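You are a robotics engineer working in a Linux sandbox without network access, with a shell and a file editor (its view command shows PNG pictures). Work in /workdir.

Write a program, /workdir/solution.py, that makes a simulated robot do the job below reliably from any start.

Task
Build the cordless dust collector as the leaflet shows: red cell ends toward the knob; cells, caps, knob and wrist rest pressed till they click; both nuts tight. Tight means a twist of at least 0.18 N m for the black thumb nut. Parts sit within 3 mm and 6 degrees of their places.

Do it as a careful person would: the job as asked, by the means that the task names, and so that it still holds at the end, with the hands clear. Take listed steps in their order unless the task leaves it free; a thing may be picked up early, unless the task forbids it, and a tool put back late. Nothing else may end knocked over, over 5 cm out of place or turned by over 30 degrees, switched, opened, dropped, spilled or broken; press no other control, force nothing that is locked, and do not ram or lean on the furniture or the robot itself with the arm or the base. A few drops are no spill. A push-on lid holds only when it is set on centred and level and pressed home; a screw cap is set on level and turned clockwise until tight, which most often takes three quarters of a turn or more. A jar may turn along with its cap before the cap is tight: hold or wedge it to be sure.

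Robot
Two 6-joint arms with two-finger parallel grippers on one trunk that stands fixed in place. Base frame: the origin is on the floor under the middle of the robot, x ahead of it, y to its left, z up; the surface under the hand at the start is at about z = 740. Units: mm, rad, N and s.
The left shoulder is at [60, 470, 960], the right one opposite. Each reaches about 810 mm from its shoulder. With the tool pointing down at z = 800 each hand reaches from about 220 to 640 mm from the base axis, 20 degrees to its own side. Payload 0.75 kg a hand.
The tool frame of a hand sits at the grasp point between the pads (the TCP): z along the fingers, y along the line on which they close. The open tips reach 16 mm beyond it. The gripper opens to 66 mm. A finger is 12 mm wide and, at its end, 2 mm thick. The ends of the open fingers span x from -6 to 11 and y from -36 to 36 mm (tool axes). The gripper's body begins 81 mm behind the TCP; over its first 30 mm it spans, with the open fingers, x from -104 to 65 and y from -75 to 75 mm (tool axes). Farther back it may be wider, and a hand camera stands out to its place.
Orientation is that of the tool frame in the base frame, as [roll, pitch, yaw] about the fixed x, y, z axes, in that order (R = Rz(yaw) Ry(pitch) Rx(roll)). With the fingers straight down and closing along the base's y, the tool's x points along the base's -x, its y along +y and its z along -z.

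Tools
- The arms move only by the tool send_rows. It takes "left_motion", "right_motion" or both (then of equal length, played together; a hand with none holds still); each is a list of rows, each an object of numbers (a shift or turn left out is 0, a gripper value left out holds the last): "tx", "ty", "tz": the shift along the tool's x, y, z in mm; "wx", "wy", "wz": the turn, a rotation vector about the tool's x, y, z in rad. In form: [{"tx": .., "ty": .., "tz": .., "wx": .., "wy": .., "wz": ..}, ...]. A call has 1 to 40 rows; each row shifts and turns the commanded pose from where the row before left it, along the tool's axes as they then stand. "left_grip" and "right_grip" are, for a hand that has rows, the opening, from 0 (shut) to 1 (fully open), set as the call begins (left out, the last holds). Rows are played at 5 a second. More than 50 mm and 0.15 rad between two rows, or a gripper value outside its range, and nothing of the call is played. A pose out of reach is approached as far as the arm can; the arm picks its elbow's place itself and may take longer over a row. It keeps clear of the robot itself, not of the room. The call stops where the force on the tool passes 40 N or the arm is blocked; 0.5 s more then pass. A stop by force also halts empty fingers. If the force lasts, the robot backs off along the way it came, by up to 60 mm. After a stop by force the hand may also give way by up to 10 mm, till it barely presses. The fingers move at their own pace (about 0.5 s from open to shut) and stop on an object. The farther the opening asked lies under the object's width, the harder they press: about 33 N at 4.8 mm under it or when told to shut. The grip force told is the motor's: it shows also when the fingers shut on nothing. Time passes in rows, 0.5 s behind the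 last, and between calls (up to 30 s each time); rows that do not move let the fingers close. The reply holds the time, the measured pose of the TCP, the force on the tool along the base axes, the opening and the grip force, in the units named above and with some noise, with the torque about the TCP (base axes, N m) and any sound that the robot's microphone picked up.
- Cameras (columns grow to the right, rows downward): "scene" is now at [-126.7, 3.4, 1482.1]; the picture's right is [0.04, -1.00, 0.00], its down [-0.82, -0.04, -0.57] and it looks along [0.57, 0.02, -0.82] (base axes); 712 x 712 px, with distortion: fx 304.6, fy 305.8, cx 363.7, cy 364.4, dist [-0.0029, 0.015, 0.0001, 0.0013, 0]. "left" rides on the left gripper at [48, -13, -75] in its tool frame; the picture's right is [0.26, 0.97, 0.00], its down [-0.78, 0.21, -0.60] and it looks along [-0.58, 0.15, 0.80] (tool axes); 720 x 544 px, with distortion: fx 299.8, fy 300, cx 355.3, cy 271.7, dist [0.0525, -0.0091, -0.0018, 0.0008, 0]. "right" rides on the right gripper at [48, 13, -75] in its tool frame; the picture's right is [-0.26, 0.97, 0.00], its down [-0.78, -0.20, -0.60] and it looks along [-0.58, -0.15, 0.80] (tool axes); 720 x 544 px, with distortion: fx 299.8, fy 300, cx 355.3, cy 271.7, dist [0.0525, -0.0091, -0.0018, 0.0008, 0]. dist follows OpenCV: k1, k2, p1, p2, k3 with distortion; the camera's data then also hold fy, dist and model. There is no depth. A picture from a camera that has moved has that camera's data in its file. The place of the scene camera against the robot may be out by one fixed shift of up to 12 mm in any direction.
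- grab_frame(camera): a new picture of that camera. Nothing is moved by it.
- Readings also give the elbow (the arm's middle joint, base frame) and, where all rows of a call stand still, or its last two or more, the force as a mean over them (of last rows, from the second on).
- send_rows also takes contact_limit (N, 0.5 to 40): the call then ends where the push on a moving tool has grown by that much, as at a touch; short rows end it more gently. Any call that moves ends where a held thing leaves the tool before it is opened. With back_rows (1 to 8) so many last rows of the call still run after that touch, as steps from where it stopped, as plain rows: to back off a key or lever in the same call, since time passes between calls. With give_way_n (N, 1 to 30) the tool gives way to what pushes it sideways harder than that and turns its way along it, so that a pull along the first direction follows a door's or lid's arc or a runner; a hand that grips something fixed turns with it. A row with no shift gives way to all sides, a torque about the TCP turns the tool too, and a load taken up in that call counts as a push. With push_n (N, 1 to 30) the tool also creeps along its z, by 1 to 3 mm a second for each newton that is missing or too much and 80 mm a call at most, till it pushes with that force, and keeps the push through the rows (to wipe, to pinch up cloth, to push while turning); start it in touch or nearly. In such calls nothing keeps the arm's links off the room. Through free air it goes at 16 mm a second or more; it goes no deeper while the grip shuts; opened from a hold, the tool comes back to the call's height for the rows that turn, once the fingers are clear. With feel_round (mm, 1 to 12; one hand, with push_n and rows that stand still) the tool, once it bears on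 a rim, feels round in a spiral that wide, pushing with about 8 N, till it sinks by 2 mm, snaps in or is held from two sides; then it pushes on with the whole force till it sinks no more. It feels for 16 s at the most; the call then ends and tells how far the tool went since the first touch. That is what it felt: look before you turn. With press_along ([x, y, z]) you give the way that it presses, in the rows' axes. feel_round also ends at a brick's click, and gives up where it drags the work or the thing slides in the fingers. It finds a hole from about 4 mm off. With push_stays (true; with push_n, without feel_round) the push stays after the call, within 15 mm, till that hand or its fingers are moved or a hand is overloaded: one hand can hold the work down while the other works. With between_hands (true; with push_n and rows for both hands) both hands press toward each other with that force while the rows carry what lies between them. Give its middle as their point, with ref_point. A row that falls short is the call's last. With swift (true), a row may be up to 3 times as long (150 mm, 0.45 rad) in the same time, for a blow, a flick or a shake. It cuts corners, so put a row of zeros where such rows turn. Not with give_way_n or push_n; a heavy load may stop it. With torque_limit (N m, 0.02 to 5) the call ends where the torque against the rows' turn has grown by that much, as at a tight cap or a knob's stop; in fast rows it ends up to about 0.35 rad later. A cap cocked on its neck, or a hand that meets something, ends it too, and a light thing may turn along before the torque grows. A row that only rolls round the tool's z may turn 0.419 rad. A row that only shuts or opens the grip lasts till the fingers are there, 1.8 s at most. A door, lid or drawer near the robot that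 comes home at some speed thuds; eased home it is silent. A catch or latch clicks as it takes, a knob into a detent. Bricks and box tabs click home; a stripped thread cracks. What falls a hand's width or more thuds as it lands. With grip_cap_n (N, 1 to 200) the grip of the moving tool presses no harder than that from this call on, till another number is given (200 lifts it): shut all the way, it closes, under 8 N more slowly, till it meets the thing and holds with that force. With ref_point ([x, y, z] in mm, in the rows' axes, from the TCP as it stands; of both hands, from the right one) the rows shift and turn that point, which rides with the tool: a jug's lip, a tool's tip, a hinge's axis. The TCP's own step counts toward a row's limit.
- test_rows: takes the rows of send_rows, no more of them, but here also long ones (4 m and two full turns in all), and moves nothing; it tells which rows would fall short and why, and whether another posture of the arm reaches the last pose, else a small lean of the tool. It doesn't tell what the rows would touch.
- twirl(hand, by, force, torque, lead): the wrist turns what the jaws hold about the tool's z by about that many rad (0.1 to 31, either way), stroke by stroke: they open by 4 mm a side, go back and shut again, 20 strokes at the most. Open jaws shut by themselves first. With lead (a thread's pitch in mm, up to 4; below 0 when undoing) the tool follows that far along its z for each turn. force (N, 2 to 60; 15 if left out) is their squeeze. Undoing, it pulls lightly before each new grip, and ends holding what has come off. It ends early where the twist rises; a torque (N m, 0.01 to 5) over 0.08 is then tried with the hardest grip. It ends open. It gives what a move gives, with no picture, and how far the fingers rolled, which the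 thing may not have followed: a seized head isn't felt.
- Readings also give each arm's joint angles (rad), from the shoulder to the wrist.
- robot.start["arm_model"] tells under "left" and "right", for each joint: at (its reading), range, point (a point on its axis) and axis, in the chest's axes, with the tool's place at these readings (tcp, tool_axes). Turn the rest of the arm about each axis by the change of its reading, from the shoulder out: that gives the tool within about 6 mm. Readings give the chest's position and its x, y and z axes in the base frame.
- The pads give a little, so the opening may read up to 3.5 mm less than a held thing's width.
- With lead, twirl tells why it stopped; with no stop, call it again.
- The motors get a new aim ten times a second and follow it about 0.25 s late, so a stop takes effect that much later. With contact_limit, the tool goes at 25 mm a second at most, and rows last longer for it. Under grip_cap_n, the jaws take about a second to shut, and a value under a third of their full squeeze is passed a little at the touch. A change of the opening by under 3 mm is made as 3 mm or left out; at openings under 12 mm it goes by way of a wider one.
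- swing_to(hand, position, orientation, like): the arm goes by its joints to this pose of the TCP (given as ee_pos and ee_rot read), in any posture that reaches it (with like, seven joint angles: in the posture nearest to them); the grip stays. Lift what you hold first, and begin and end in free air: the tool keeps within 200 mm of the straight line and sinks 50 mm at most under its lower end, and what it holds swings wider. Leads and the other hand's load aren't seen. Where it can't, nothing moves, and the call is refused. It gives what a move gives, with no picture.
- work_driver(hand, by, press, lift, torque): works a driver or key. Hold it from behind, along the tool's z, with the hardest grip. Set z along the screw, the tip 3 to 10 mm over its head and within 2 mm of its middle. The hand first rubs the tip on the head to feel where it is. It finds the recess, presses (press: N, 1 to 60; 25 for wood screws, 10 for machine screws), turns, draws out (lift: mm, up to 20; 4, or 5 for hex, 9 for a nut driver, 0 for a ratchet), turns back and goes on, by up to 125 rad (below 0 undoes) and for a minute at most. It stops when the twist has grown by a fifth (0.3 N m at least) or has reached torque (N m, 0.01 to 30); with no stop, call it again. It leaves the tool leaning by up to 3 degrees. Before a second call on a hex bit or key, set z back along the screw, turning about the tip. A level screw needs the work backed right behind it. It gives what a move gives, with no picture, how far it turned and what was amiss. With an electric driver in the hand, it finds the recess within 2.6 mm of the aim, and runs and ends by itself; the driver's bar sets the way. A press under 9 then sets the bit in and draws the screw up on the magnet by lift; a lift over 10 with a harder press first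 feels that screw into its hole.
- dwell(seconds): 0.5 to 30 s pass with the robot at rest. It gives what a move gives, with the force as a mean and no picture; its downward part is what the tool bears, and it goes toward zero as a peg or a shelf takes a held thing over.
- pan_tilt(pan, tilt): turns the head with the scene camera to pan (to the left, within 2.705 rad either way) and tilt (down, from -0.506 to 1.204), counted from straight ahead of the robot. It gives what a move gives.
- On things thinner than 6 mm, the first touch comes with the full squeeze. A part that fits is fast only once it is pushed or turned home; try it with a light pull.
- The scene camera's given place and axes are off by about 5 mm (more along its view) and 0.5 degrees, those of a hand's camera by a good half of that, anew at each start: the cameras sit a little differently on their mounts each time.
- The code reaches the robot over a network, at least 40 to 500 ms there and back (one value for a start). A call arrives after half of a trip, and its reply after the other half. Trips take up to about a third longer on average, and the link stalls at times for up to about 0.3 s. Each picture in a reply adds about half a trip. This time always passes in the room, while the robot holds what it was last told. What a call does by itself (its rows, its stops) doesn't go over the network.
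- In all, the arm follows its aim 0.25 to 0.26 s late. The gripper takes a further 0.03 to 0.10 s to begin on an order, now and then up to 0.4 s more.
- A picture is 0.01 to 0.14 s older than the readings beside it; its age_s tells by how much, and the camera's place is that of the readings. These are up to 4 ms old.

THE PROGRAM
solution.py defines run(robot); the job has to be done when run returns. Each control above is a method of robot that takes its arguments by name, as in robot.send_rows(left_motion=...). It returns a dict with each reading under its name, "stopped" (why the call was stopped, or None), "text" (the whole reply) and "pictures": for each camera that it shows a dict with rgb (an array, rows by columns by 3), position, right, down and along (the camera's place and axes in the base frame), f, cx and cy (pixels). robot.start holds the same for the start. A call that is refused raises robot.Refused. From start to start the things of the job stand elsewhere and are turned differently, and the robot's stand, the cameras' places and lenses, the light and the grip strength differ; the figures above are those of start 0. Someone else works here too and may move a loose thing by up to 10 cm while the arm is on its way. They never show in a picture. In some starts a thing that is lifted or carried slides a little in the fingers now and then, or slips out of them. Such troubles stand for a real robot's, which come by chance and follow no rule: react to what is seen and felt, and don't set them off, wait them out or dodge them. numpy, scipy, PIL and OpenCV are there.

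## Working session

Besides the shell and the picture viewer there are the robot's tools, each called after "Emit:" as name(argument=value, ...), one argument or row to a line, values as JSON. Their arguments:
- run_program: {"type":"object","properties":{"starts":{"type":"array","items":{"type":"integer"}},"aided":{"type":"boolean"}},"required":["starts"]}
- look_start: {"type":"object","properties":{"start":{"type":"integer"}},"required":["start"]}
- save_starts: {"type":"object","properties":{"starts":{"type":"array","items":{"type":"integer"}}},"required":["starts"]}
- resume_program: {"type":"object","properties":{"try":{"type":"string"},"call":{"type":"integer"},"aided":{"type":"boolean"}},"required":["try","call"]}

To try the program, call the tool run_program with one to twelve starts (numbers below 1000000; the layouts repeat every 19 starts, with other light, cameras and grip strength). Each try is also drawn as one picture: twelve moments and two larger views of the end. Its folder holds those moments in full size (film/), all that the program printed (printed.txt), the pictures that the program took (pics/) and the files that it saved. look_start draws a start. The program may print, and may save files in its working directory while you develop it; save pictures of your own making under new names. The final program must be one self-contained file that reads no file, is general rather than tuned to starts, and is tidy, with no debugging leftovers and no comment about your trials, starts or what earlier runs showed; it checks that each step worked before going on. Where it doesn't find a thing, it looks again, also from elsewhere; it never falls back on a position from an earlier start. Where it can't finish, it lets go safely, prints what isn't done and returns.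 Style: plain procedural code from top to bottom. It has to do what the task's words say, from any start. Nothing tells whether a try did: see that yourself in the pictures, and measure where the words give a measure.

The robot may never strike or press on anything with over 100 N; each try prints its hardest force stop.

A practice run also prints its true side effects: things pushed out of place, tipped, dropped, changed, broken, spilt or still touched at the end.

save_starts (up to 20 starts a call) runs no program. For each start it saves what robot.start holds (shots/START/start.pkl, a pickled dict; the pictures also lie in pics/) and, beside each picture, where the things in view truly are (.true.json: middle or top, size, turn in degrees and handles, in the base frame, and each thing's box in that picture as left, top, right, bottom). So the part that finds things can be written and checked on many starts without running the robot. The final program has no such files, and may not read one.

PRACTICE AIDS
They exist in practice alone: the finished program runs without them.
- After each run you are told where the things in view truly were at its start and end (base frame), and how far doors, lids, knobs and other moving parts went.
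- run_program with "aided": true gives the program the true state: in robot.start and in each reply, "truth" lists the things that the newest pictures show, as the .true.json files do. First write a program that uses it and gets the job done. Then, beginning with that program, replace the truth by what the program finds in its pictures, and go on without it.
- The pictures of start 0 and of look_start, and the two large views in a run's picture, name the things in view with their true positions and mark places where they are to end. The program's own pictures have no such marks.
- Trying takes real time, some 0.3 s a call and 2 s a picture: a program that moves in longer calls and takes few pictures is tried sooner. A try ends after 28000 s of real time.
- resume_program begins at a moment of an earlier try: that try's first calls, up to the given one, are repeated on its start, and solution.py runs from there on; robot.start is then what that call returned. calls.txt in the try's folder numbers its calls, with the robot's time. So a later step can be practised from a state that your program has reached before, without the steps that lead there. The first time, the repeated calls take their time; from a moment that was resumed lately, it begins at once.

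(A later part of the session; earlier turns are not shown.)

```bash
cd /workdir; python3 -c "
import cv2,numpy as np,scipy,PIL
print(cv2.__version__,np.__version__,scipy.__version__,PIL.__version__)
ims=[]
for s in range(19):
    im=cv2.imread(f'shots/{s}/pics/000_scene.png')
    print(s,im.shape)
    h,w=im.shape[:2]
    ims.append(cv2.resize(im,(500,500)))
ims.append(np.zeros_like(ims[0]))
for k in range(0,20,10):
  pass
rows=[np.hstack(ims[i:i+4]) for i in range(0,20,4)]
cv2.imwrite('m1.png',np.vstack(rows[:3]));cv2.imwrite('m2.png',np.vstack(rows[3:]))
"; python3 -c "
import json
for s in range(19):
    d=json.load(open(f'/workdir/shots/{s}/pics/000_scene.true.json'))
    print('---',s)
    for t in d['things']: print('  ',t['name'],t['centre'],t['size'],t['yaw'],t['tilt'],t['foot_top_z'])
"; which gcc g++ cc clang; python3 -c "import matplotlib"; python3 -c "import numba"; python3 -c "import torch"
```

```text
4.12.0 2.3.5 1.16.1 12.3.0
0 (712, 712, 3)
1 (712, 712, 3)
2 (712, 712, 3)
3 (712, 712, 3)
4 (712, 712, 3)
5 (712, 712, 3)
6 (712, 712, 3)
7 (712, 712, 3)
8 (712, 712, 3)
9 (712, 712, 3)
10 (712, 712, 3)
11 (712, 712, 3)
12 (712, 712, 3)
13 (712, 712, 3)
14 (712, 712, 3)
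15 (712, 712, 3)
16 (712, 712, 3)
17 (712, 712, 3)
18 (712, 712, 3)
--- 0
   collector base [431.0, 62.0, 793.0] [290.0, 180.0, 107.0] -88.0 0 [740.0, 847.0]
   fan rotor [539.0, -160.0, 753.0] [60.0, 62.0, 18.0] -90.0 0 [744.0, 762.0]
   fan rotor [538.0, -248.0, 753.0] [60.0, 62.0, 18.0] -90.0 0 [744.0, 762.0]
   fan rotor [538.0, -336.0, 753.0] [60.0, 62.0, 18.0] -90.0 0 [744.0, 762.0]
   fan housing [543.0, 372.0, 780.0] [244.0, 85.0, 72.0] -88.0 0 [744.0, 816.0]
   pleated filter [431.0, 368.0, 764.0] [204.0, 75.0, 24.0] -88.0 0 [752.0, 776.0]
   collector grille [323.0, 365.0, 760.0] [244.0, 85.0, 17.0] -88.0 0 [752.0, 769.0]
   rotor cap [464.0, -140.0, 751.0] [18.0, 18.0, 14.0] -90.0 0 [744.0, 758.0]
   rotor cap [464.0, -183.0, 751.0] [18.0, 18.0, 14.0] -90.0 0 [744.0, 758.0]
   rotor cap [464.0, -226.0, 751.0] [18.0, 18.0, 14.0] -90.0 0 [744.0, 758.0]
   battery cell [392.0, -160.0, 757.0] [65.0, 18.0, 18.0] -90.0 3 [747.0, 766.0]
   battery cell [392.0, -248.0, 757.0] [65.0, 18.0, 18.0] -90.0 4 [747.0, 767.0]
   battery cell [459.0, -413.0, 749.0] [65.0, 18.0, 18.0] 8.0 0 [740.0, 758.0]
   black thumb nut [366.0, -366.0, 751.0] [26.0, 26.0, 14.0] -24.0 0 [744.0, 758.0]
   black thumb nut [463.0, -313.0, 751.0] [26.0, 26.0, 14.0] -90.0 0 [744.0, 758.0]
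   wrist rest [303.0, -247.0, 767.0] [244.0, 56.0, 46.0] -90.0 0 [744.0, 790.0]
--- 1
   collector base [473.0, 14.0, 793.0] [290.0, 180.0, 107.0] -6.0 0 [740.0, 847.0]
   fan rotor [599.0, -219.0, 753.0] [60.0, 62.0, 18.0] -91.0 0 [744.0, 762.0]
   fan rotor [598.0, -307.0, 753.0] [60.0, 62.0, 18.0] -91.0 0 [744.0, 762.0]
   fan rotor [597.0, -395.0, 753.0] [60.0, 62.0, 18.0] -91.0 0 [744.0, 762.0]
   fan housing [588.0, 303.0, 780.0] [244.0, 85.0, 72.0] -87.0 0 [744.0, 816.0]
   pleated filter [476.0, 298.0, 764.0] [204.0, 75.0, 24.0] -87.0 0 [752.0, 776.0]
   collector grille [368.0, 293.0, 760.0] [244.0, 85.0, 17.0] -87.0 0 [752.0, 769.0]
   rotor cap [524.0, -198.0, 751.0] [18.0, 18.0, 14.0] -91.0 0 [744.0, 758.0]
   rotor cap [524.0, -242.0, 751.0] [18.0, 18.0, 14.0] -91.0 0 [744.0, 758.0]
   rotor cap [523.0, -285.0, 751.0] [18.0, 18.0, 14.0] -91.0 0 [744.0, 758.0]
   battery cell [452.0, -218.0, 757.0] [65.0, 18.0, 18.0] -91.0 3 [747.0, 766.0]
   battery cell [451.0, -306.0, 757.0] [65.0, 18.0, 18.0] -91.0 3 [747.0, 766.0]
   battery cell [450.0, -394.0, 757.0] [65.0, 18.0, 18.0] -91.0 3 [747.0, 766.0]
   black thumb nut [501.0, -421.0, 751.0] [26.0, 26.0, 14.0] -60.0 0 [744.0, 758.0]
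   black thumb nut [534.0, -361.0, 751.0] [26.0, 26.0, 14.0] -133.0 0 [744.0, 758.0]
   wrist rest [363.0, -305.0, 767.0] [244.0, 56.0, 46.0] -91.0 0 [744.0, 790.0]
--- 2
   collector base [425.0, 92.0, 793.0] [290.0, 180.0, 107.0] -174.0 0 [740.0, 847.0]
   fan rotor [515.0, -86.0, 749.0] [60.0, 62.0, 18.0] 49.0 0 [740.0, 758.0]
   fan rotor [547.0, -259.0, 753.0] [60.0, 62.0, 18.0] -90.0 0 [744.0, 762.0]
   fan rotor [547.0, -347.0, 753.0] [60.0, 62.0, 18.0] -90.0 0 [744.0, 762.0]
   fan housing [536.0, 365.0, 780.0] [244.0, 85.0, 72.0] -88.0 0 [744.0, 816.0]
   pleated filter [424.0, 361.0, 764.0] [204.0, 75.0, 24.0] -88.0 0 [752.0, 776.0]
   collector grille [316.0, 356.0, 760.0] [244.0, 85.0, 17.0] -88.0 0 [752.0, 769.0]
   rotor cap [472.0, -152.0, 751.0] [18.0, 18.0, 14.0] -90.0 0 [744.0, 758.0]
   rotor cap [472.0, -195.0, 751.0] [18.0, 18.0, 14.0] -90.0 0 [744.0, 758.0]
   rotor cap [472.0, -238.0, 751.0] [18.0, 18.0, 14.0] -90.0 0 [744.0, 758.0]
   battery cell [400.0, -172.0, 757.0] [65.0, 18.0, 18.0] -90.0 3 [747.0, 766.0]
   battery cell [400.0, -260.0, 757.0] [65.0, 18.0, 18.0] -90.0 3 [747.0, 766.0]
   battery cell [400.0, -348.0, 757.0] [65.0, 18.0, 18.0] -90.0 3 [747.0, 766.0]
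   black thumb nut [472.0, -282.0, 751.0] [26.0, 26.0, 14.0] -90.0 0 [744.0, 758.0]
   black thumb nut [472.0, -325.0, 751.0] [26.0, 26.0, 14.0] -90.0 0 [744.0, 758.0]
   wrist rest [312.0, -260.0, 767.0] [244.0, 56.0, 46.0] -90.0 0 [744.0, 790.0]
--- 3
   collector base [414.0, 76.0, 793.0] [290.0, 180.0, 107.0] 5.0 0 [740.0, 847.0]
   fan rotor [607.0, -77.0, 749.0] [60.0, 62.0, 18.0] -83.0 0 [740.0, 758.0]
   fan rotor [644.0, -281.0, 749.0] [60.0, 62.0, 18.0] -57.0 0 [740.0, 758.0]
   fan rotor [547.0, -347.0, 753.0] [60.0, 62.0, 18.0] -90.0 0 [744.0, 762.0]
   fan housing [545.0, 338.0, 780.0] [244.0, 85.0, 72.0] -90.0 0 [744.0, 816.0]
   pleated filter [433.0, 338.0, 764.0] [204.0, 75.0, 24.0] -90.0 0 [752.0, 776.0]
   collector grille [325.0, 338.0, 760.0] [244.0, 85.0, 17.0] -90.0 0 [752.0, 769.0]
   rotor cap [472.0, -152.0, 751.0] [18.0, 18.0, 14.0] -90.0 0 [744.0, 758.0]
   rotor cap [472.0, -195.0, 751.0] [18.0, 18.0, 14.0] -90.0 0 [744.0, 758.0]
   rotor cap [472.0, -238.0, 751.0] [18.0, 18.0, 14.0] -90.0 0 [744.0, 758.0]
   battery cell [400.0, -172.0, 757.0] [65.0, 18.0, 18.0] -90.0 3 [747.0, 766.0]
   battery cell [400.0, -260.0, 757.0] [65.0, 18.0, 18.0] -90.0 3 [747.0, 766.0]
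   battery cell [497.0, -437.0, 749.0] [65.0, 18.0, 18.0] -25.0 0 [740.0, 758.0]
   black thumb nut [427.0, -340.0, 751.0] [26.0, 26.0, 14.0] -33.0 0 [744.0, 758.0]
   black thumb nut [370.0, -337.0, 751.0] [26.0, 26.0, 14.0] 82.0 0 [744.0, 758.0]
   wrist rest [312.0, -260.0, 767.0] [244.0, 56.0, 46.0] -90.0 0 [744.0, 790.0]
--- 4
   collector base [464.0, -9.0, 793.0] [290.0, 180.0, 107.0] -169.0 0 [740.0, 847.0]
   fan rotor [616.0, -185.0, 749.0] [60.0, 62.0, 18.0] 61.0 0 [740.0, 758.0]
   fan rotor [696.0, -333.0, 749.0] [60.0, 62.0, 18.0] -77.0 0 [740.0, 758.0]
   fan rotor [597.0, -447.0, 753.0] [60.0, 62.0, 18.0] -90.0 0 [744.0, 762.0]
   fan housing [592.0, 260.0, 780.0] [244.0, 85.0, 72.0] -90.0 0 [744.0, 816.0]
   pleated filter [480.0, 260.0, 764.0] [204.0, 75.0, 24.0] -90.0 0 [752.0, 776.0]
   collector grille [372.0, 260.0, 760.0] [244.0, 85.0, 17.0] -90.0 0 [752.0, 769.0]
   rotor cap [522.0, -252.0, 751.0] [18.0, 18.0, 14.0] -90.0 0 [744.0, 758.0]
   rotor cap [522.0, -295.0, 751.0] [18.0, 18.0, 14.0] -90.0 0 [744.0, 758.0]
   rotor cap [522.0, -338.0, 751.0] [18.0, 18.0, 14.0] -90.0 0 [744.0, 758.0]
   battery cell [450.0, -272.0, 757.0] [65.0, 18.0, 18.0] -90.0 3 [747.0, 766.0]
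   battery cell [450.0, -360.0, 757.0] [65.0, 18.0, 18.0] -90.0 3 [747.0, 766.0]
   battery cell [450.0, -448.0, 757.0] [65.0, 18.0, 18.0] -90.0 3 [747.0, 766.0]
   black thumb nut [522.0, -382.0, 751.0] [26.0, 26.0, 14.0] -90.0 0 [744.0, 758.0]
   black thumb nut [491.0, -518.0, 747.0] [26.0, 26.0, 14.0] 147.0 0 [740.0, 754.0]
   wrist rest [362.0, -360.0, 767.0] [244.0, 56.0, 46.0] -90.0 0 [744.0, 790.0]
--- 5
   collector base [479.0, 121.0, 793.0] [290.0, 180.0, 107.0] 7.0 0 [740.0, 847.0]
   fan rotor [588.0, -147.0, 753.0] [60.0, 62.0, 18.0] -4.0 0 [744.0, 762.0]
   fan rotor [695.0, -209.0, 749.0] [60.0, 62.0, 18.0] -163.0 0 [740.0, 758.0]
   fan rotor [597.0, -297.0, 753.0] [60.0, 62.0, 18.0] -90.0 0 [744.0, 762.0]
   fan housing [602.0, 405.0, 780.0] [244.0, 85.0, 72.0] -91.0 0 [744.0, 816.0]
   pleated filter [490.0, 406.0, 764.0] [204.0, 75.0, 24.0] -91.0 0 [752.0, 776.0]
   collector grille [382.0, 408.0, 760.0] [244.0, 85.0, 17.0] -91.0 0 [752.0, 769.0]
   rotor cap [522.0, -102.0, 751.0] [18.0, 18.0, 14.0] -90.0 0 [744.0, 758.0]
   rotor cap [522.0, -145.0, 751.0] [18.0, 18.0, 14.0] -90.0 0 [744.0, 758.0]
   rotor cap [522.0, -188.0, 751.0] [18.0, 18.0, 14.0] -90.0 0 [744.0, 758.0]
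   battery cell [450.0, -122.0, 757.0] [65.0, 18.0, 18.0] -90.0 3 [747.0, 766.0]
   battery cell [451.0, -210.0, 757.0] [65.0, 18.0, 18.0] -90.0 4 [747.0, 767.0]
   battery cell [429.0, -305.0, 753.0] [65.0, 18.0, 18.0] -135.0 34 [740.0, 765.0]
   black thumb nut [514.0, -252.0, 751.0] [26.0, 26.0, 14.0] 29.0 0 [744.0, 758.0]
   black thumb nut [581.0, -367.0, 747.0] [26.0, 26.0, 14.0] -28.0 0 [740.0, 754.0]
   wrist rest [362.0, -210.0, 767.0] [244.0, 56.0, 46.0] -90.0 0 [744.0, 790.0]
--- 6
   collector base [488.0, 145.0, 793.0] [290.0, 180.0, 107.0] -86.0 0 [740.0, 847.0]
   fan rotor [694.0, -142.0, 749.0] [60.0, 62.0, 18.0] -98.0 0 [740.0, 758.0]
   fan rotor [597.0, -159.0, 753.0] [60.0, 62.0, 18.0] -90.0 0 [744.0, 762.0]
   fan rotor [597.0, -247.0, 753.0] [60.0, 62.0, 18.0] -90.0 0 [744.0, 762.0]
   fan housing [593.0, 449.0, 780.0] [244.0, 85.0, 72.0] -92.0 0 [744.0, 816.0]
   pleated filter [481.0, 453.0, 764.0] [204.0, 75.0, 24.0] -92.0 0 [752.0, 776.0]
   collector grille [373.0, 457.0, 760.0] [244.0, 85.0, 17.0] -92.0 0 [752.0, 769.0]
   rotor cap [522.0, -52.0, 751.0] [18.0, 18.0, 14.0] -90.0 0 [744.0, 758.0]
   rotor cap [522.0, -95.0, 751.0] [18.0, 18.0, 14.0] -90.0 0 [744.0, 758.0]
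   rotor cap [522.0, -138.0, 751.0] [18.0, 18.0, 14.0] -90.0 0 [744.0, 758.0]
   battery cell [450.0, -72.0, 757.0] [65.0, 18.0, 18.0] -90.0 3 [747.0, 766.0]
   battery cell [450.0, -160.0, 757.0] [65.0, 18.0, 18.0] -90.0 3 [747.0, 766.0]
   battery cell [451.0, -248.0, 757.0] [65.0, 18.0, 18.0] -90.0 3 [747.0, 766.0]
   black thumb nut [522.0, -181.0, 751.0] [26.0, 26.0, 14.0] -90.0 0 [744.0, 758.0]
   black thumb nut [522.0, -225.0, 751.0] [26.0, 26.0, 14.0] -90.0 0 [744.0, 758.0]
   wrist rest [362.0, -160.0, 767.0] [244.0, 56.0, 46.0] -90.0 0 [744.0, 790.0]
--- 7
   collector base [450.0, -49.0, 793.0] [290.0, 180.0, 107.0] -89.0 0 [740.0, 847.0]
   fan rotor [613.0, -266.0, 753.0] [60.0, 62.0, 18.0] -92.0 0 [744.0, 762.0]
   fan rotor [611.0, -354.0, 753.0] [60.0, 62.0, 18.0] -92.0 0 [744.0, 762.0]
   fan rotor [608.0, -442.0, 753.0] [60.0, 62.0, 18.0] -92.0 0 [744.0, 762.0]
   fan housing [603.0, 264.0, 780.0] [244.0, 85.0, 72.0] -89.0 0 [744.0, 816.0]
   pleated filter [491.0, 262.0, 764.0] [204.0, 75.0, 24.0] -89.0 0 [752.0, 776.0]
   collector grille [383.0, 260.0, 760.0] [244.0, 85.0, 17.0] -89.0 0 [752.0, 769.0]
   rotor cap [539.0, -245.0, 751.0] [18.0, 18.0, 14.0] -92.0 0 [744.0, 758.0]
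   rotor cap [538.0, -288.0, 751.0] [18.0, 18.0, 14.0] -92.0 0 [744.0, 758.0]
   rotor cap [536.0, -331.0, 751.0] [18.0, 18.0, 14.0] -92.0 0 [744.0, 758.0]
   battery cell [467.0, -263.0, 757.0] [65.0, 18.0, 18.0] -92.0 3 [747.0, 766.0]
   battery cell [464.0, -351.0, 757.0] [65.0, 18.0, 18.0] -92.0 3 [747.0, 766.0]
   battery cell [434.0, -517.0, 749.0] [65.0, 18.0, 18.0] 178.0 0 [740.0, 758.0]
   black thumb nut [535.0, -375.0, 751.0] [26.0, 26.0, 14.0] -92.0 0 [744.0, 758.0]
   black thumb nut [510.0, -425.0, 751.0] [26.0, 26.0, 14.0] -69.0 0 [744.0, 758.0]
   wrist rest [376.0, -349.0, 767.0] [244.0, 56.0, 46.0] -92.0 0 [744.0, 790.0]
--- 8
   collector base [424.0, 141.0, 793.0] [290.0, 180.0, 107.0] -163.0 0 [740.0, 847.0]
   fan rotor [643.0, -118.0, 749.0] [60.0, 62.0, 18.0] -10.0 0 [740.0, 758.0]
   fan rotor [547.0, -159.0, 753.0] [60.0, 62.0, 18.0] -90.0 0 [744.0, 762.0]
   fan rotor [547.0, -247.0, 753.0] [60.0, 62.0, 18.0] -90.0 0 [744.0, 762.0]
   fan housing [538.0, 447.0, 780.0] [244.0, 85.0, 72.0] -92.0 0 [744.0, 816.0]
   pleated filter [426.0, 451.0, 764.0] [204.0, 75.0, 24.0] -92.0 0 [752.0, 776.0]
   collector grille [318.0, 455.0, 760.0] [244.0, 85.0, 17.0] -92.0 0 [752.0, 769.0]
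   rotor cap [472.0, -52.0, 751.0] [18.0, 18.0, 14.0] -90.0 0 [744.0, 758.0]
   rotor cap [472.0, -95.0, 751.0] [18.0, 18.0, 14.0] -90.0 0 [744.0, 758.0]
   rotor cap [472.0, -138.0, 751.0] [18.0, 18.0, 14.0] -90.0 0 [744.0, 758.0]
   battery cell [400.0, -72.0, 757.0] [65.0, 18.0, 18.0] -90.0 3 [747.0, 766.0]
   battery cell [400.0, -160.0, 757.0] [65.0, 18.0, 18.0] -90.0 3 [747.0, 766.0]
   battery cell [400.0, -248.0, 757.0] [65.0, 18.0, 18.0] -90.0 3 [747.0, 766.0]
   black thumb nut [472.0, -182.0, 751.0] [26.0, 26.0, 14.0] -90.0 0 [744.0, 758.0]
   black thumb nut [472.0, -225.0, 751.0] [26.0, 26.0, 14.0] -90.0 0 [744.0, 758.0]
   wrist rest [312.0, -160.0, 767.0] [244.0, 56.0, 46.0] -90.0 0 [744.0, 790.0]
--- 9
   collector base [460.0, 1.0, 793.0] [290.0, 180.0, 107.0] -175.0 0 [740.0, 847.0]
   fan rotor [691.0, -335.0, 749.0] [60.0, 62.0, 18.0] 86.0 0 [740.0, 758.0]
   fan rotor [587.0, -296.0, 753.0] [60.0, 62.0, 18.0] -88.0 0 [744.0, 762.0]
   fan rotor [590.0, -384.0, 753.0] [60.0, 62.0, 18.0] -88.0 0 [744.0, 762.0]
   fan housing [591.0, 286.0, 780.0] [244.0, 85.0, 72.0] -96.0 0 [744.0, 816.0]
   pleated filter [479.0, 298.0, 764.0] [204.0, 75.0, 24.0] -96.0 0 [752.0, 776.0]
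   collector grille [372.0, 310.0, 760.0] [244.0, 85.0, 17.0] -96.0 0 [752.0, 769.0]
   rotor cap [509.0, -191.0, 751.0] [18.0, 18.0, 14.0] -88.0 0 [744.0, 758.0]
   rotor cap [510.0, -234.0, 751.0] [18.0, 18.0, 14.0] -88.0 0 [744.0, 758.0]
   rotor cap [511.0, -277.0, 751.0] [18.0, 18.0, 14.0] -88.0 0 [744.0, 758.0]
   battery cell [438.0, -213.0, 757.0] [65.0, 18.0, 18.0] -88.0 3 [747.0, 766.0]
   battery cell [440.0, -301.0, 757.0] [65.0, 18.0, 18.0] -88.0 3 [747.0, 766.0]
   battery cell [443.0, -389.0, 757.0] [65.0, 18.0, 18.0] -88.0 3 [747.0, 766.0]
   black thumb nut [513.0, -321.0, 751.0] [26.0, 26.0, 14.0] -88.0 0 [744.0, 758.0]
   black thumb nut [514.0, -364.0, 751.0] [26.0, 26.0, 14.0] -88.0 0 [744.0, 758.0]
   wrist rest [352.0, -304.0, 767.0] [244.0, 56.0, 46.0] -88.0 0 [744.0, 790.0]
--- 10
   collector base [533.0, -11.0, 793.0] [290.0, 180.0, 107.0] -1.0 0 [740.0, 847.0]
   fan rotor [746.0, -387.0, 749.0] [60.0, 62.0, 18.0] -169.0 0 [740.0, 758.0]
   fan rotor [649.0, -306.0, 753.0] [60.0, 62.0, 18.0] -5.0 0 [744.0, 762.0]
   fan rotor [647.0, -447.0, 753.0] [60.0, 62.0, 18.0] -90.0 0 [744.0, 762.0]
   fan housing [652.0, 250.0, 780.0] [244.0, 85.0, 72.0] -94.0 0 [744.0, 816.0]
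   pleated filter [540.0, 258.0, 764.0] [204.0, 75.0, 24.0] -94.0 0 [752.0, 776.0]
   collector grille [433.0, 265.0, 760.0] [244.0, 85.0, 17.0] -94.0 0 [752.0, 769.0]
   rotor cap [572.0, -252.0, 751.0] [18.0, 18.0, 14.0] -90.0 0 [744.0, 758.0]
   rotor cap [572.0, -295.0, 751.0] [18.0, 18.0, 14.0] -90.0 0 [744.0, 758.0]
   rotor cap [572.0, -338.0, 751.0] [18.0, 18.0, 14.0] -90.0 0 [744.0, 758.0]
   battery cell [500.0, -272.0, 757.0] [65.0, 18.0, 18.0] -90.0 3 [747.0, 766.0]
   battery cell [500.0, -360.0, 757.0] [65.0, 18.0, 18.0] -90.0 3 [747.0, 766.0]
   battery cell [500.0, -448.0, 757.0] [65.0, 18.0, 18.0] -90.0 3 [747.0, 766.0]
   black thumb nut [572.0, -382.0, 751.0] [26.0, 26.0, 14.0] -90.0 0 [744.0, 758.0]
   black thumb nut [549.0, -438.0, 751.0] [26.0, 26.0, 14.0] 170.0 0 [744.0, 758.0]
   wrist rest [412.0, -360.0, 767.0] [244.0, 56.0, 46.0] -90.0 0 [744.0, 790.0]
--- 11
   collector base [485.0, 38.0, 793.0] [290.0, 180.0, 107.0] 91.0 0 [740.0, 847.0]
   fan rotor [647.0, -171.0, 753.0] [60.0, 62.0, 18.0] -90.0 0 [744.0, 762.0]
   fan rotor [647.0, -259.0, 753.0] [60.0, 62.0, 18.0] -90.0 0 [744.0, 762.0]
   fan rotor [647.0, -347.0, 753.0] [60.0, 62.0, 18.0] -90.0 0 [744.0, 762.0]
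   fan housing [646.0, 374.0, 780.0] [244.0, 85.0, 72.0] -85.0 0 [744.0, 816.0]
   pleated filter [541.0, 315.0, 763.0] [204.0, 75.0, 24.0] 87.0 4 [744.0, 782.0]
   collector grille [426.0, 357.0, 760.0] [244.0, 85.0, 17.0] -85.0 0 [752.0, 769.0]
   rotor cap [572.0, -152.0, 751.0] [18.0, 18.0, 14.0] -90.0 0 [744.0, 758.0]
   rotor cap [572.0, -195.0, 751.0] [18.0, 18.0, 14.0] -90.0 0 [744.0, 758.0]
   rotor cap [572.0, -238.0, 751.0] [18.0, 18.0, 14.0] -90.0 0 [744.0, 758.0]
   battery cell [500.0, -172.0, 757.0] [65.0, 18.0, 18.0] -90.0 3 [747.0, 766.0]
   battery cell [500.0, -260.0, 757.0] [65.0, 18.0, 18.0] -90.0 3 [747.0, 766.0]
   battery cell [511.0, -357.0, 753.0] [65.0, 18.0, 18.0] -35.0 47 [740.0, 766.0]
   black thumb nut [572.0, -282.0, 751.0] [26.0, 26.0, 14.0] -90.0 0 [744.0, 758.0]
   black thumb nut [609.0, -419.0, 747.0] [26.0, 26.0, 14.0] 37.0 0 [740.0, 754.0]
   wrist rest [412.0, -260.0, 767.0] [244.0, 56.0, 46.0] -90.0 0 [744.0, 790.0]
--- 12
   collector base [442.0, -28.0, 793.0] [290.0, 180.0, 107.0] 4.0 0 [740.0, 847.0]
   fan rotor [700.0, -345.0, 749.0] [60.0, 62.0, 18.0] 95.0 0 [740.0, 758.0]
   fan rotor [597.0, -309.0, 753.0] [60.0, 62.0, 18.0] -90.0 0 [744.0, 762.0]
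   fan rotor [597.0, -397.0, 753.0] [60.0, 62.0, 18.0] -90.0 0 [744.0, 762.0]
   fan housing [599.0, 316.0, 780.0] [244.0, 85.0, 72.0] -89.0 0 [744.0, 816.0]
   pleated filter [487.0, 313.0, 764.0] [204.0, 75.0, 24.0] -89.0 0 [752.0, 776.0]
   collector grille [379.0, 310.0, 760.0] [244.0, 85.0, 17.0] -89.0 0 [752.0, 769.0]
   rotor cap [522.0, -202.0, 751.0] [18.0, 18.0, 14.0] -90.0 0 [744.0, 758.0]
   rotor cap [522.0, -245.0, 751.0] [18.0, 18.0, 14.0] -90.0 0 [744.0, 758.0]
   rotor cap [522.0, -288.0, 751.0] [18.0, 18.0, 14.0] -90.0 0 [744.0, 758.0]
   battery cell [450.0, -222.0, 757.0] [65.0, 18.0, 18.0] -90.0 3 [747.0, 766.0]
   battery cell [450.0, -310.0, 757.0] [65.0, 18.0, 18.0] -90.0 3 [747.0, 766.0]
   battery cell [450.0, -398.0, 757.0] [65.0, 18.0, 18.0] -90.0 3 [747.0, 766.0]
   black thumb nut [513.0, -358.0, 751.0] [26.0, 26.0, 14.0] -51.0 0 [744.0, 758.0]
   black thumb nut [393.0, -469.0, 747.0] [26.0, 26.0, 14.0] 22.0 0 [740.0, 754.0]
   wrist rest [362.0, -310.0, 767.0] [244.0, 56.0, 46.0] -90.0 0 [744.0, 790.0]
--- 13
   collector base [450.0, 100.0, 793.0] [290.0, 180.0, 107.0] -90.0 0 [740.0, 847.0]
   fan rotor [648.0, -253.0, 749.0] [60.0, 62.0, 18.0] 151.0 0 [740.0, 758.0]
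   fan rotor [562.0, -111.0, 753.0] [60.0, 62.0, 18.0] -14.0 0 [744.0, 762.0]
   fan rotor [547.0, -297.0, 753.0] [60.0, 62.0, 18.0] -90.0 0 [744.0, 762.0]
   fan housing [548.0, 413.0, 780.0] [244.0, 85.0, 72.0] -87.0 0 [744.0, 816.0]
   pleated filter [436.0, 406.0, 764.0] [204.0, 75.0, 24.0] -87.0 0 [752.0, 776.0]
   collector grille [328.0, 400.0, 760.0] [244.0, 85.0, 17.0] -87.0 0 [752.0, 769.0]
   rotor cap [472.0, -102.0, 751.0] [18.0, 18.0, 14.0] -90.0 0 [744.0, 758.0]
   rotor cap [472.0, -145.0, 751.0] [18.0, 18.0, 14.0] -90.0 0 [744.0, 758.0]
   rotor cap [472.0, -188.0, 751.0] [18.0, 18.0, 14.0] -90.0 0 [744.0, 758.0]
   battery cell [400.0, -122.0, 757.0] [65.0, 18.0, 18.0] -90.0 3 [747.0, 766.0]
   battery cell [401.0, -210.0, 757.0] [65.0, 18.0, 18.0] -90.0 3 [747.0, 766.0]
   battery cell [401.0, -298.0, 757.0] [65.0, 18.0, 18.0] -90.0 3 [747.0, 766.0]
   black thumb nut [358.0, -368.0, 747.0] [26.0, 26.0, 14.0] -167.0 0 [740.0, 754.0]
   black thumb nut [504.0, -366.0, 747.0] [26.0, 26.0, 14.0] 104.0 0 [740.0, 754.0]
   wrist rest [312.0, -210.0, 767.0] [244.0, 56.0, 46.0] -90.0 0 [744.0, 790.0]
--- 14
   collector base [413.0, 42.0, 793.0] [290.0, 180.0, 107.0] -91.0 0 [740.0, 847.0]
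   fan rotor [648.0, -200.0, 749.0] [60.0, 62.0, 18.0] -95.0 0 [740.0, 758.0]
   fan rotor [547.0, -259.0, 753.0] [60.0, 62.0, 18.0] -90.0 0 [744.0, 762.0]
   fan rotor [547.0, -347.0, 753.0] [60.0, 62.0, 18.0] -90.0 0 [744.0, 762.0]
   fan housing [550.0, 355.0, 780.0] [244.0, 85.0, 72.0] -90.0 0 [744.0, 816.0]
   pleated filter [438.0, 355.0, 764.0] [204.0, 75.0, 24.0] -90.0 0 [752.0, 776.0]
   collector grille [330.0, 355.0, 760.0] [244.0, 85.0, 17.0] -90.0 0 [752.0, 769.0]
   rotor cap [472.0, -152.0, 751.0] [18.0, 18.0, 14.0] -90.0 0 [744.0, 758.0]
   rotor cap [472.0, -195.0, 751.0] [18.0, 18.0, 14.0] -90.0 0 [744.0, 758.0]
   rotor cap [472.0, -238.0, 751.0] [18.0, 18.0, 14.0] -90.0 0 [744.0, 758.0]
   battery cell [400.0, -172.0, 757.0] [65.0, 18.0, 18.0] -90.0 3 [747.0, 766.0]
   battery cell [401.0, -260.0, 757.0] [65.0, 18.0, 18.0] -90.0 3 [747.0, 766.0]
   battery cell [401.0, -348.0, 757.0] [65.0, 18.0, 18.0] -90.0 3 [747.0, 766.0]
   black thumb nut [472.0, -281.0, 751.0] [26.0, 26.0, 14.0] -90.0 0 [744.0, 758.0]
   black thumb nut [483.0, -312.0, 751.0] [26.0, 26.0, 14.0] -173.0 0 [744.0, 758.0]
   wrist rest [312.0, -260.0, 767.0] [244.0, 56.0, 46.0] -90.0 0 [744.0, 790.0]
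--- 15
   collector base [435.0, -57.0, 793.0] [290.0, 180.0, 107.0] -90.0 0 [740.0, 847.0]
   fan rotor [542.0, -266.0, 753.0] [60.0, 62.0, 18.0] -89.0 0 [744.0, 762.0]
   fan rotor [543.0, -354.0, 753.0] [60.0, 62.0, 18.0] -89.0 0 [744.0, 762.0]
   fan rotor [544.0, -442.0, 753.0] [60.0, 62.0, 18.0] -89.0 0 [744.0, 762.0]
   fan housing [535.0, 278.0, 780.0] [244.0, 85.0, 72.0] -85.0 0 [744.0, 816.0]
   pleated filter [424.0, 269.0, 764.0] [204.0, 75.0, 24.0] -85.0 0 [752.0, 776.0]
   collector grille [316.0, 260.0, 760.0] [244.0, 85.0, 17.0] -85.0 0 [752.0, 769.0]
   rotor cap [467.0, -247.0, 751.0] [18.0, 18.0, 14.0] -89.0 0 [744.0, 758.0]
   rotor cap [467.0, -290.0, 751.0] [18.0, 18.0, 14.0] -89.0 0 [744.0, 758.0]
   rotor cap [468.0, -333.0, 751.0] [18.0, 18.0, 14.0] -89.0 0 [744.0, 758.0]
   battery cell [395.0, -268.0, 757.0] [65.0, 18.0, 18.0] -89.0 3 [747.0, 766.0]
   battery cell [396.0, -356.0, 757.0] [65.0, 18.0, 18.0] -89.0 3 [747.0, 766.0]
   battery cell [397.0, -444.0, 757.0] [65.0, 18.0, 18.0] -89.0 3 [747.0, 766.0]
   black thumb nut [468.0, -377.0, 751.0] [26.0, 26.0, 14.0] -89.0 0 [744.0, 758.0]
   black thumb nut [468.0, -420.0, 751.0] [26.0, 26.0, 14.0] -89.0 0 [744.0, 758.0]
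   wrist rest [308.0, -356.0, 767.0] [244.0, 56.0, 46.0] -89.0 0 [744.0, 790.0]
--- 16
   collector base [443.0, -7.0, 793.0] [290.0, 180.0, 107.0] -93.0 0 [740.0, 847.0]
   fan rotor [547.0, -221.0, 753.0] [60.0, 62.0, 18.0] -90.0 0 [744.0, 762.0]
   fan rotor [547.0, -309.0, 753.0] [60.0, 62.0, 18.0] -90.0 0 [744.0, 762.0]
   fan rotor [547.0, -397.0, 753.0] [60.0, 62.0, 18.0] -90.0 0 [744.0, 762.0]
   fan housing [535.0, 299.0, 780.0] [244.0, 85.0, 72.0] -94.0 0 [744.0, 816.0]
   pleated filter [416.0, 286.0, 764.0] [204.0, 75.0, 24.0] -91.0 0 [752.0, 776.0]
   collector grille [316.0, 313.0, 760.0] [244.0, 85.0, 17.0] -94.0 0 [752.0, 769.0]
   rotor cap [472.0, -202.0, 751.0] [18.0, 18.0, 14.0] -90.0 0 [744.0, 758.0]
   rotor cap [472.0, -245.0, 751.0] [18.0, 18.0, 14.0] -90.0 0 [744.0, 758.0]
   rotor cap [472.0, -288.0, 751.0] [18.0, 18.0, 14.0] -90.0 0 [744.0, 758.0]
   battery cell [400.0, -222.0, 757.0] [65.0, 18.0, 18.0] -90.0 3 [747.0, 766.0]
   battery cell [400.0, -310.0, 757.0] [65.0, 18.0, 18.0] -90.0 3 [747.0, 766.0]
   battery cell [400.0, -398.0, 757.0] [65.0, 18.0, 18.0] -90.0 3 [747.0, 766.0]
   black thumb nut [472.0, -332.0, 751.0] [26.0, 26.0, 14.0] -90.0 0 [744.0, 758.0]
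   black thumb nut [442.0, -381.0, 751.0] [26.0, 26.0, 14.0] 5.0 0 [744.0, 758.0]
   wrist rest [312.0, -310.0, 767.0] [244.0, 56.0, 46.0] -90.0 0 [744.0, 790.0]
--- 17
   collector base [447.0, 83.0, 793.0] [290.0, 180.0, 107.0] -24.0 0 [740.0, 847.0]
   fan rotor [642.0, -182.0, 749.0] [60.0, 62.0, 18.0] 5.0 0 [740.0, 758.0]
   fan rotor [547.0, -209.0, 753.0] [60.0, 62.0, 18.0] -90.0 0 [744.0, 762.0]
   fan rotor [547.0, -297.0, 753.0] [60.0, 62.0, 18.0] -90.0 0 [744.0, 762.0]
   fan housing [537.0, 379.0, 780.0] [244.0, 85.0, 72.0] -94.0 0 [744.0, 816.0]
   pleated filter [425.0, 387.0, 764.0] [204.0, 75.0, 24.0] -94.0 0 [752.0, 776.0]
   collector grille [318.0, 396.0, 760.0] [244.0, 85.0, 17.0] -94.0 0 [752.0, 769.0]
   rotor cap [472.0, -102.0, 751.0] [18.0, 18.0, 14.0] -90.0 0 [744.0, 758.0]
   rotor cap [472.0, -145.0, 751.0] [18.0, 18.0, 14.0] -90.0 0 [744.0, 758.0]
   rotor cap [472.0, -188.0, 751.0] [18.0, 18.0, 14.0] -90.0 0 [744.0, 758.0]
   battery cell [400.0, -122.0, 757.0] [65.0, 18.0, 18.0] -90.0 3 [747.0, 766.0]
   battery cell [400.0, -210.0, 757.0] [65.0, 18.0, 18.0] -90.0 3 [747.0, 766.0]
   battery cell [400.0, -298.0, 757.0] [65.0, 18.0, 18.0] -90.0 3 [747.0, 766.0]
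   black thumb nut [429.0, -370.0, 747.0] [26.0, 26.0, 14.0] -114.0 0 [740.0, 754.0]
   black thumb nut [472.0, -275.0, 751.0] [26.0, 26.0, 14.0] -90.0 0 [744.0, 758.0]
   wrist rest [312.0, -210.0, 767.0] [244.0, 56.0, 46.0] -90.0 0 [744.0, 790.0]
--- 18
   collector base [455.0, -8.0, 793.0] [290.0, 180.0, 107.0] 90.0 0 [740.0, 847.0]
   fan rotor [652.0, -143.0, 749.0] [60.0, 62.0, 18.0] -111.0 0 [740.0, 758.0]
   fan rotor [697.0, -294.0, 749.0] [60.0, 62.0, 18.0] -171.0 0 [740.0, 758.0]
   fan rotor [597.0, -397.0, 753.0] [60.0, 62.0, 18.0] -90.0 0 [744.0, 762.0]
   fan housing [596.0, 312.0, 780.0] [244.0, 85.0, 72.0] -89.0 0 [744.0, 816.0]
   pleated filter [484.0, 309.0, 764.0] [204.0, 75.0, 24.0] -89.0 0 [752.0, 776.0]
   collector grille [376.0, 307.0, 760.0] [244.0, 85.0, 17.0] -89.0 0 [752.0, 769.0]
   rotor cap [522.0, -202.0, 751.0] [18.0, 18.0, 14.0] -90.0 0 [744.0, 758.0]
   rotor cap [522.0, -245.0, 751.0] [18.0, 18.0, 14.0] -90.0 0 [744.0, 758.0]
   rotor cap [522.0, -288.0, 751.0] [18.0, 18.0, 14.0] -90.0 0 [744.0, 758.0]
   battery cell [450.0, -222.0, 757.0] [65.0, 18.0, 18.0] -90.0 3 [747.0, 766.0]
   battery cell [450.0, -310.0, 757.0] [65.0, 18.0, 18.0] -90.0 3 [747.0, 766.0]
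   battery cell [450.0, -398.0, 757.0] [65.0, 18.0, 18.0] -90.0 3 [747.0, 766.0]
   black thumb nut [575.0, -465.0, 747.0] [26.0, 26.0, 14.0] -104.0 0 [740.0, 754.0]
   black thumb nut [490.0, -347.0, 751.0] [26.0, 26.0, 14.0] -10.0 0 [744.0, 758.0]
   wrist rest [362.0, -310.0, 767.0] [244.0, 56.0, 46.0] -90.0 0 [744.0, 790.0]which: no gcc in (/usr/local/sbin:/usr/local/bin:/usr/sbin:/usr/bin:/sbin:/bin)
which: no g++ in (/usr/local/sbin:/usr/local/bin:/usr/sbin:/usr/bin:/sbin:/bin)
which: no cc in (/usr/local/sbin:/usr/local/bin:/usr/sbin:/usr/bin:/sbin:/bin)
which: no clang in (/usr/local/sbin:/usr/local/bin:/usr/sbin:/usr/bin:/sbin:/bin)
Traceback (most recent call last):
  File "<string>", line 1, in <module>
    import matplotlib
ModuleNotFoundError: No module named 'matplotlib'
Traceback (most recent call last):
  File "<string>", line 1, in <module>
    import numba
ModuleNotFoundError: No module named 'numba'
Traceback (most recent call last):
  File "<string>", line 1, in <module>
    import torch
ModuleNotFoundError: No module named 'torch'
```

View /workdir/m1.png

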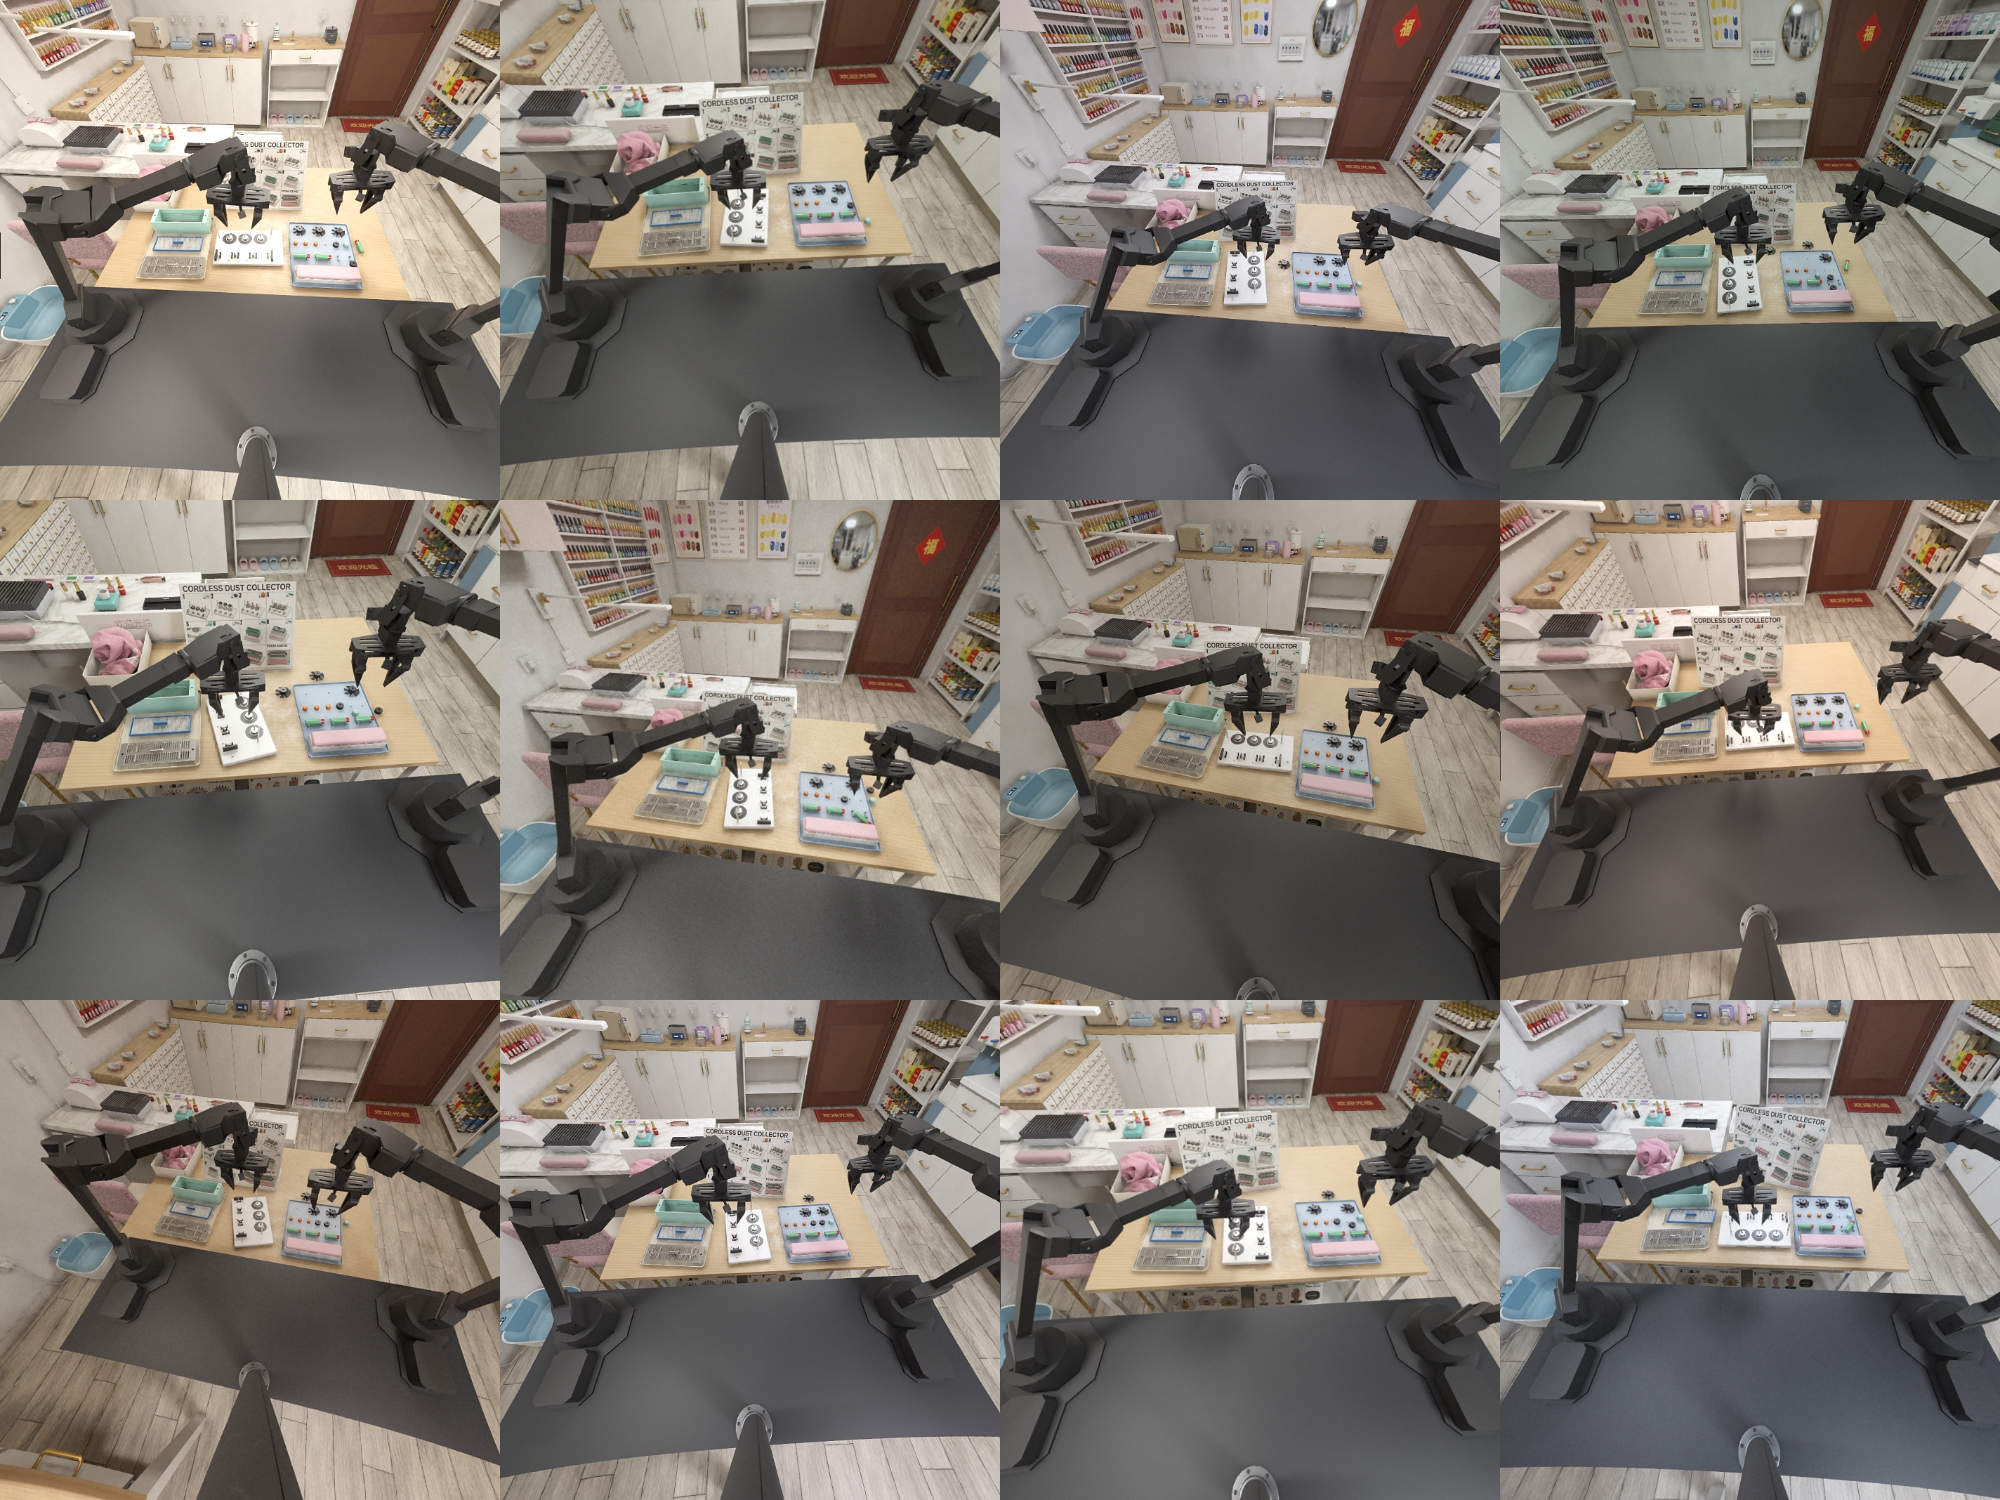

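Emit:
look_start(
  start=2,
)

```text
clock: 0.0
left_ee_pos: [350.7, 36.2, 982.1]
left_ee_rot: [3.121, -0.014, 3.136]
left_wrist_force: [1.1, -0.3, 0.0]
left_ft_torque: [-0.02, -0.01, 0.01]
left_opening: 65.9
left_finger_force: 0.1
left_joint angles: [0.981, 0.646, 0.0, 0.866, 0.0, 1.656, 0.974]
left_elbow: [187.1, 281.0, 1164.0]
right_ee_pos: [340.5, -298.8, 991.2]
right_ee_rot: [-3.133, -0.017, -3.14]
right_wrist_force: [-0.1, -0.1, 0.1]
right_ft_torque: [0.01, -0.02, 0.01]
right_opening: 65.9
right_finger_force: 0.2
right_joint angles: [0.546, -0.061, 0.0, 1.876, 0.002, 1.347, 0.543]
right_elbow: [95.1, -449.0, 1263.0]
chest position: [-0.1, -0.0, 960.0]
chest axes: [[1.0, 0.0, 0.0], [0.0, 1.0, 0.0], [0.0, 0.0, 1.0]]
head pan, tilt: [0.087, 0.841]
pictures: runs/002_start2/pics/000_scene.png, runs/002_start2/pics/000_right.png, runs/002_start2/pics/000_left.png
```

```bash
cd /workdir; cat > lib0.py <<'EOF'
import numpy as np, cv2, time, pickle
from scipy.spatial.transform import Rotation as Rot
def pose(r,h):
    return np.array(r[h+'_ee_pos'],float), Rot.from_euler('xyz',r[h+'_ee_rot']).as_matrix()
def Rz(a): return Rot.from_euler('z',a).as_matrix()
def Ry(a): return Rot.from_euler('y',a).as_matrix()
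def Rx(a): return Rot.from_euler('x',a).as_matrix()
DOWN=np.diag([-1.,1,-1])
def rows_to(p0,R0,p1,R1,step=25,ang=0.1,nmin=1):
    rv=Rot.from_matrix(R0.T@R1).as_rotvec()
    n=int(max(nmin,np.ceil(np.linalg.norm(p1-p0)/step),np.ceil(np.linalg.norm(rv)/ang)))
    rows=[];R=R0
    for i in range(n):
        t=R.T@(p1-p0)/n
        rows.append(dict(tx=t[0],ty=t[1],tz=t[2],wx=rv[0]/n,wy=rv[1]/n,wz=rv[2]/n))
        R=R@Rot.from_rotvec(rv/n).as_matrix()
    return [{k:float(v) for k,v in r.items()} for r in rows]
class S: pass
def goto(robot,h,p,R,**kw):
    p0,R0=pose(S.last,h)
    rows=rows_to(p0,R0,np.array(p,float),R)
    while rows:
        S.last=robot.send_rows(**{h+'_motion':rows[:40]},**kw); rows=rows[40:]
    p1,R1=pose(S.last,h)
    print(h,'goto',np.round(p,1),'got',p1,'rot err',np.round(np.degrees(Rot.from_matrix(R1@R.T).as_rotvec()),2),S.last['stopped'],S.last[h+'_wrist_force'],list(S.last['pictures']),S.last['clock'])
    return S.last
CAM={'left':(np.array([48,-13,-75.]),np.array([[.26,.97,0],[-.78,.21,-.6],[-.58,.15,.8]]).T),'right':(np.array([48,13,-75.]),np.array([[-.26,.97,0],[-.78,-.2,-.6],[-.58,-.15,.8]]).T)}
def look(h,eye,target,right):
    a=np.array(target,float)-eye;a/=np.linalg.norm(a)
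    r=np.array(right,float);r-=a*(r@a);r/=np.linalg.norm(r)
    C=np.array([r,np.cross(a,r),a]).T
    u,_,vt=np.linalg.svd(CAM[h][1]);Rc=u@vt
    R=C@Rc.T
    return np.array(eye)-R@CAM[h][0],R
EOF
cat lib0.py > solution.py; cat >> solution.py <<'EOF'
def run(robot):
    S.last=robot.start
    print(robot.start.get('truth'))
    print([m for m in dir(robot) if not m.startswith('_')])
    goto(robot,'right',[343,-238,1000],DOWN)
    print(S.last['text'])
    r=robot.grab_frame(camera='right'); print(r['text']); print(r.keys())
    # leaflet
    for eye,t in [([520,60,1000],[720,60,830]),([560,60,960],[720,60,850])]:
        p,R=look('left',np.array(eye,float),t,[0,1,0])
        print(robot.test_rows(left_motion=rows_to(*pose(S.last,'left'),p,R))['text'])
    for p in [[450,62,1000],[520,62,960],[560,62,900]]:
        goto(robot,'left',p,DOWN)
        robot.grab_frame(camera='left')
    goto(robot,'left',[500,62,950],Ry(-0.5)@DOWN)
    robot.grab_frame(camera='left')
    goto(robot,'left',[400,300,1000],DOWN)
    robot.grab_frame(camera='left')
    robot.grab_frame(camera='scene')
EOF
```

```text
(no output)
```

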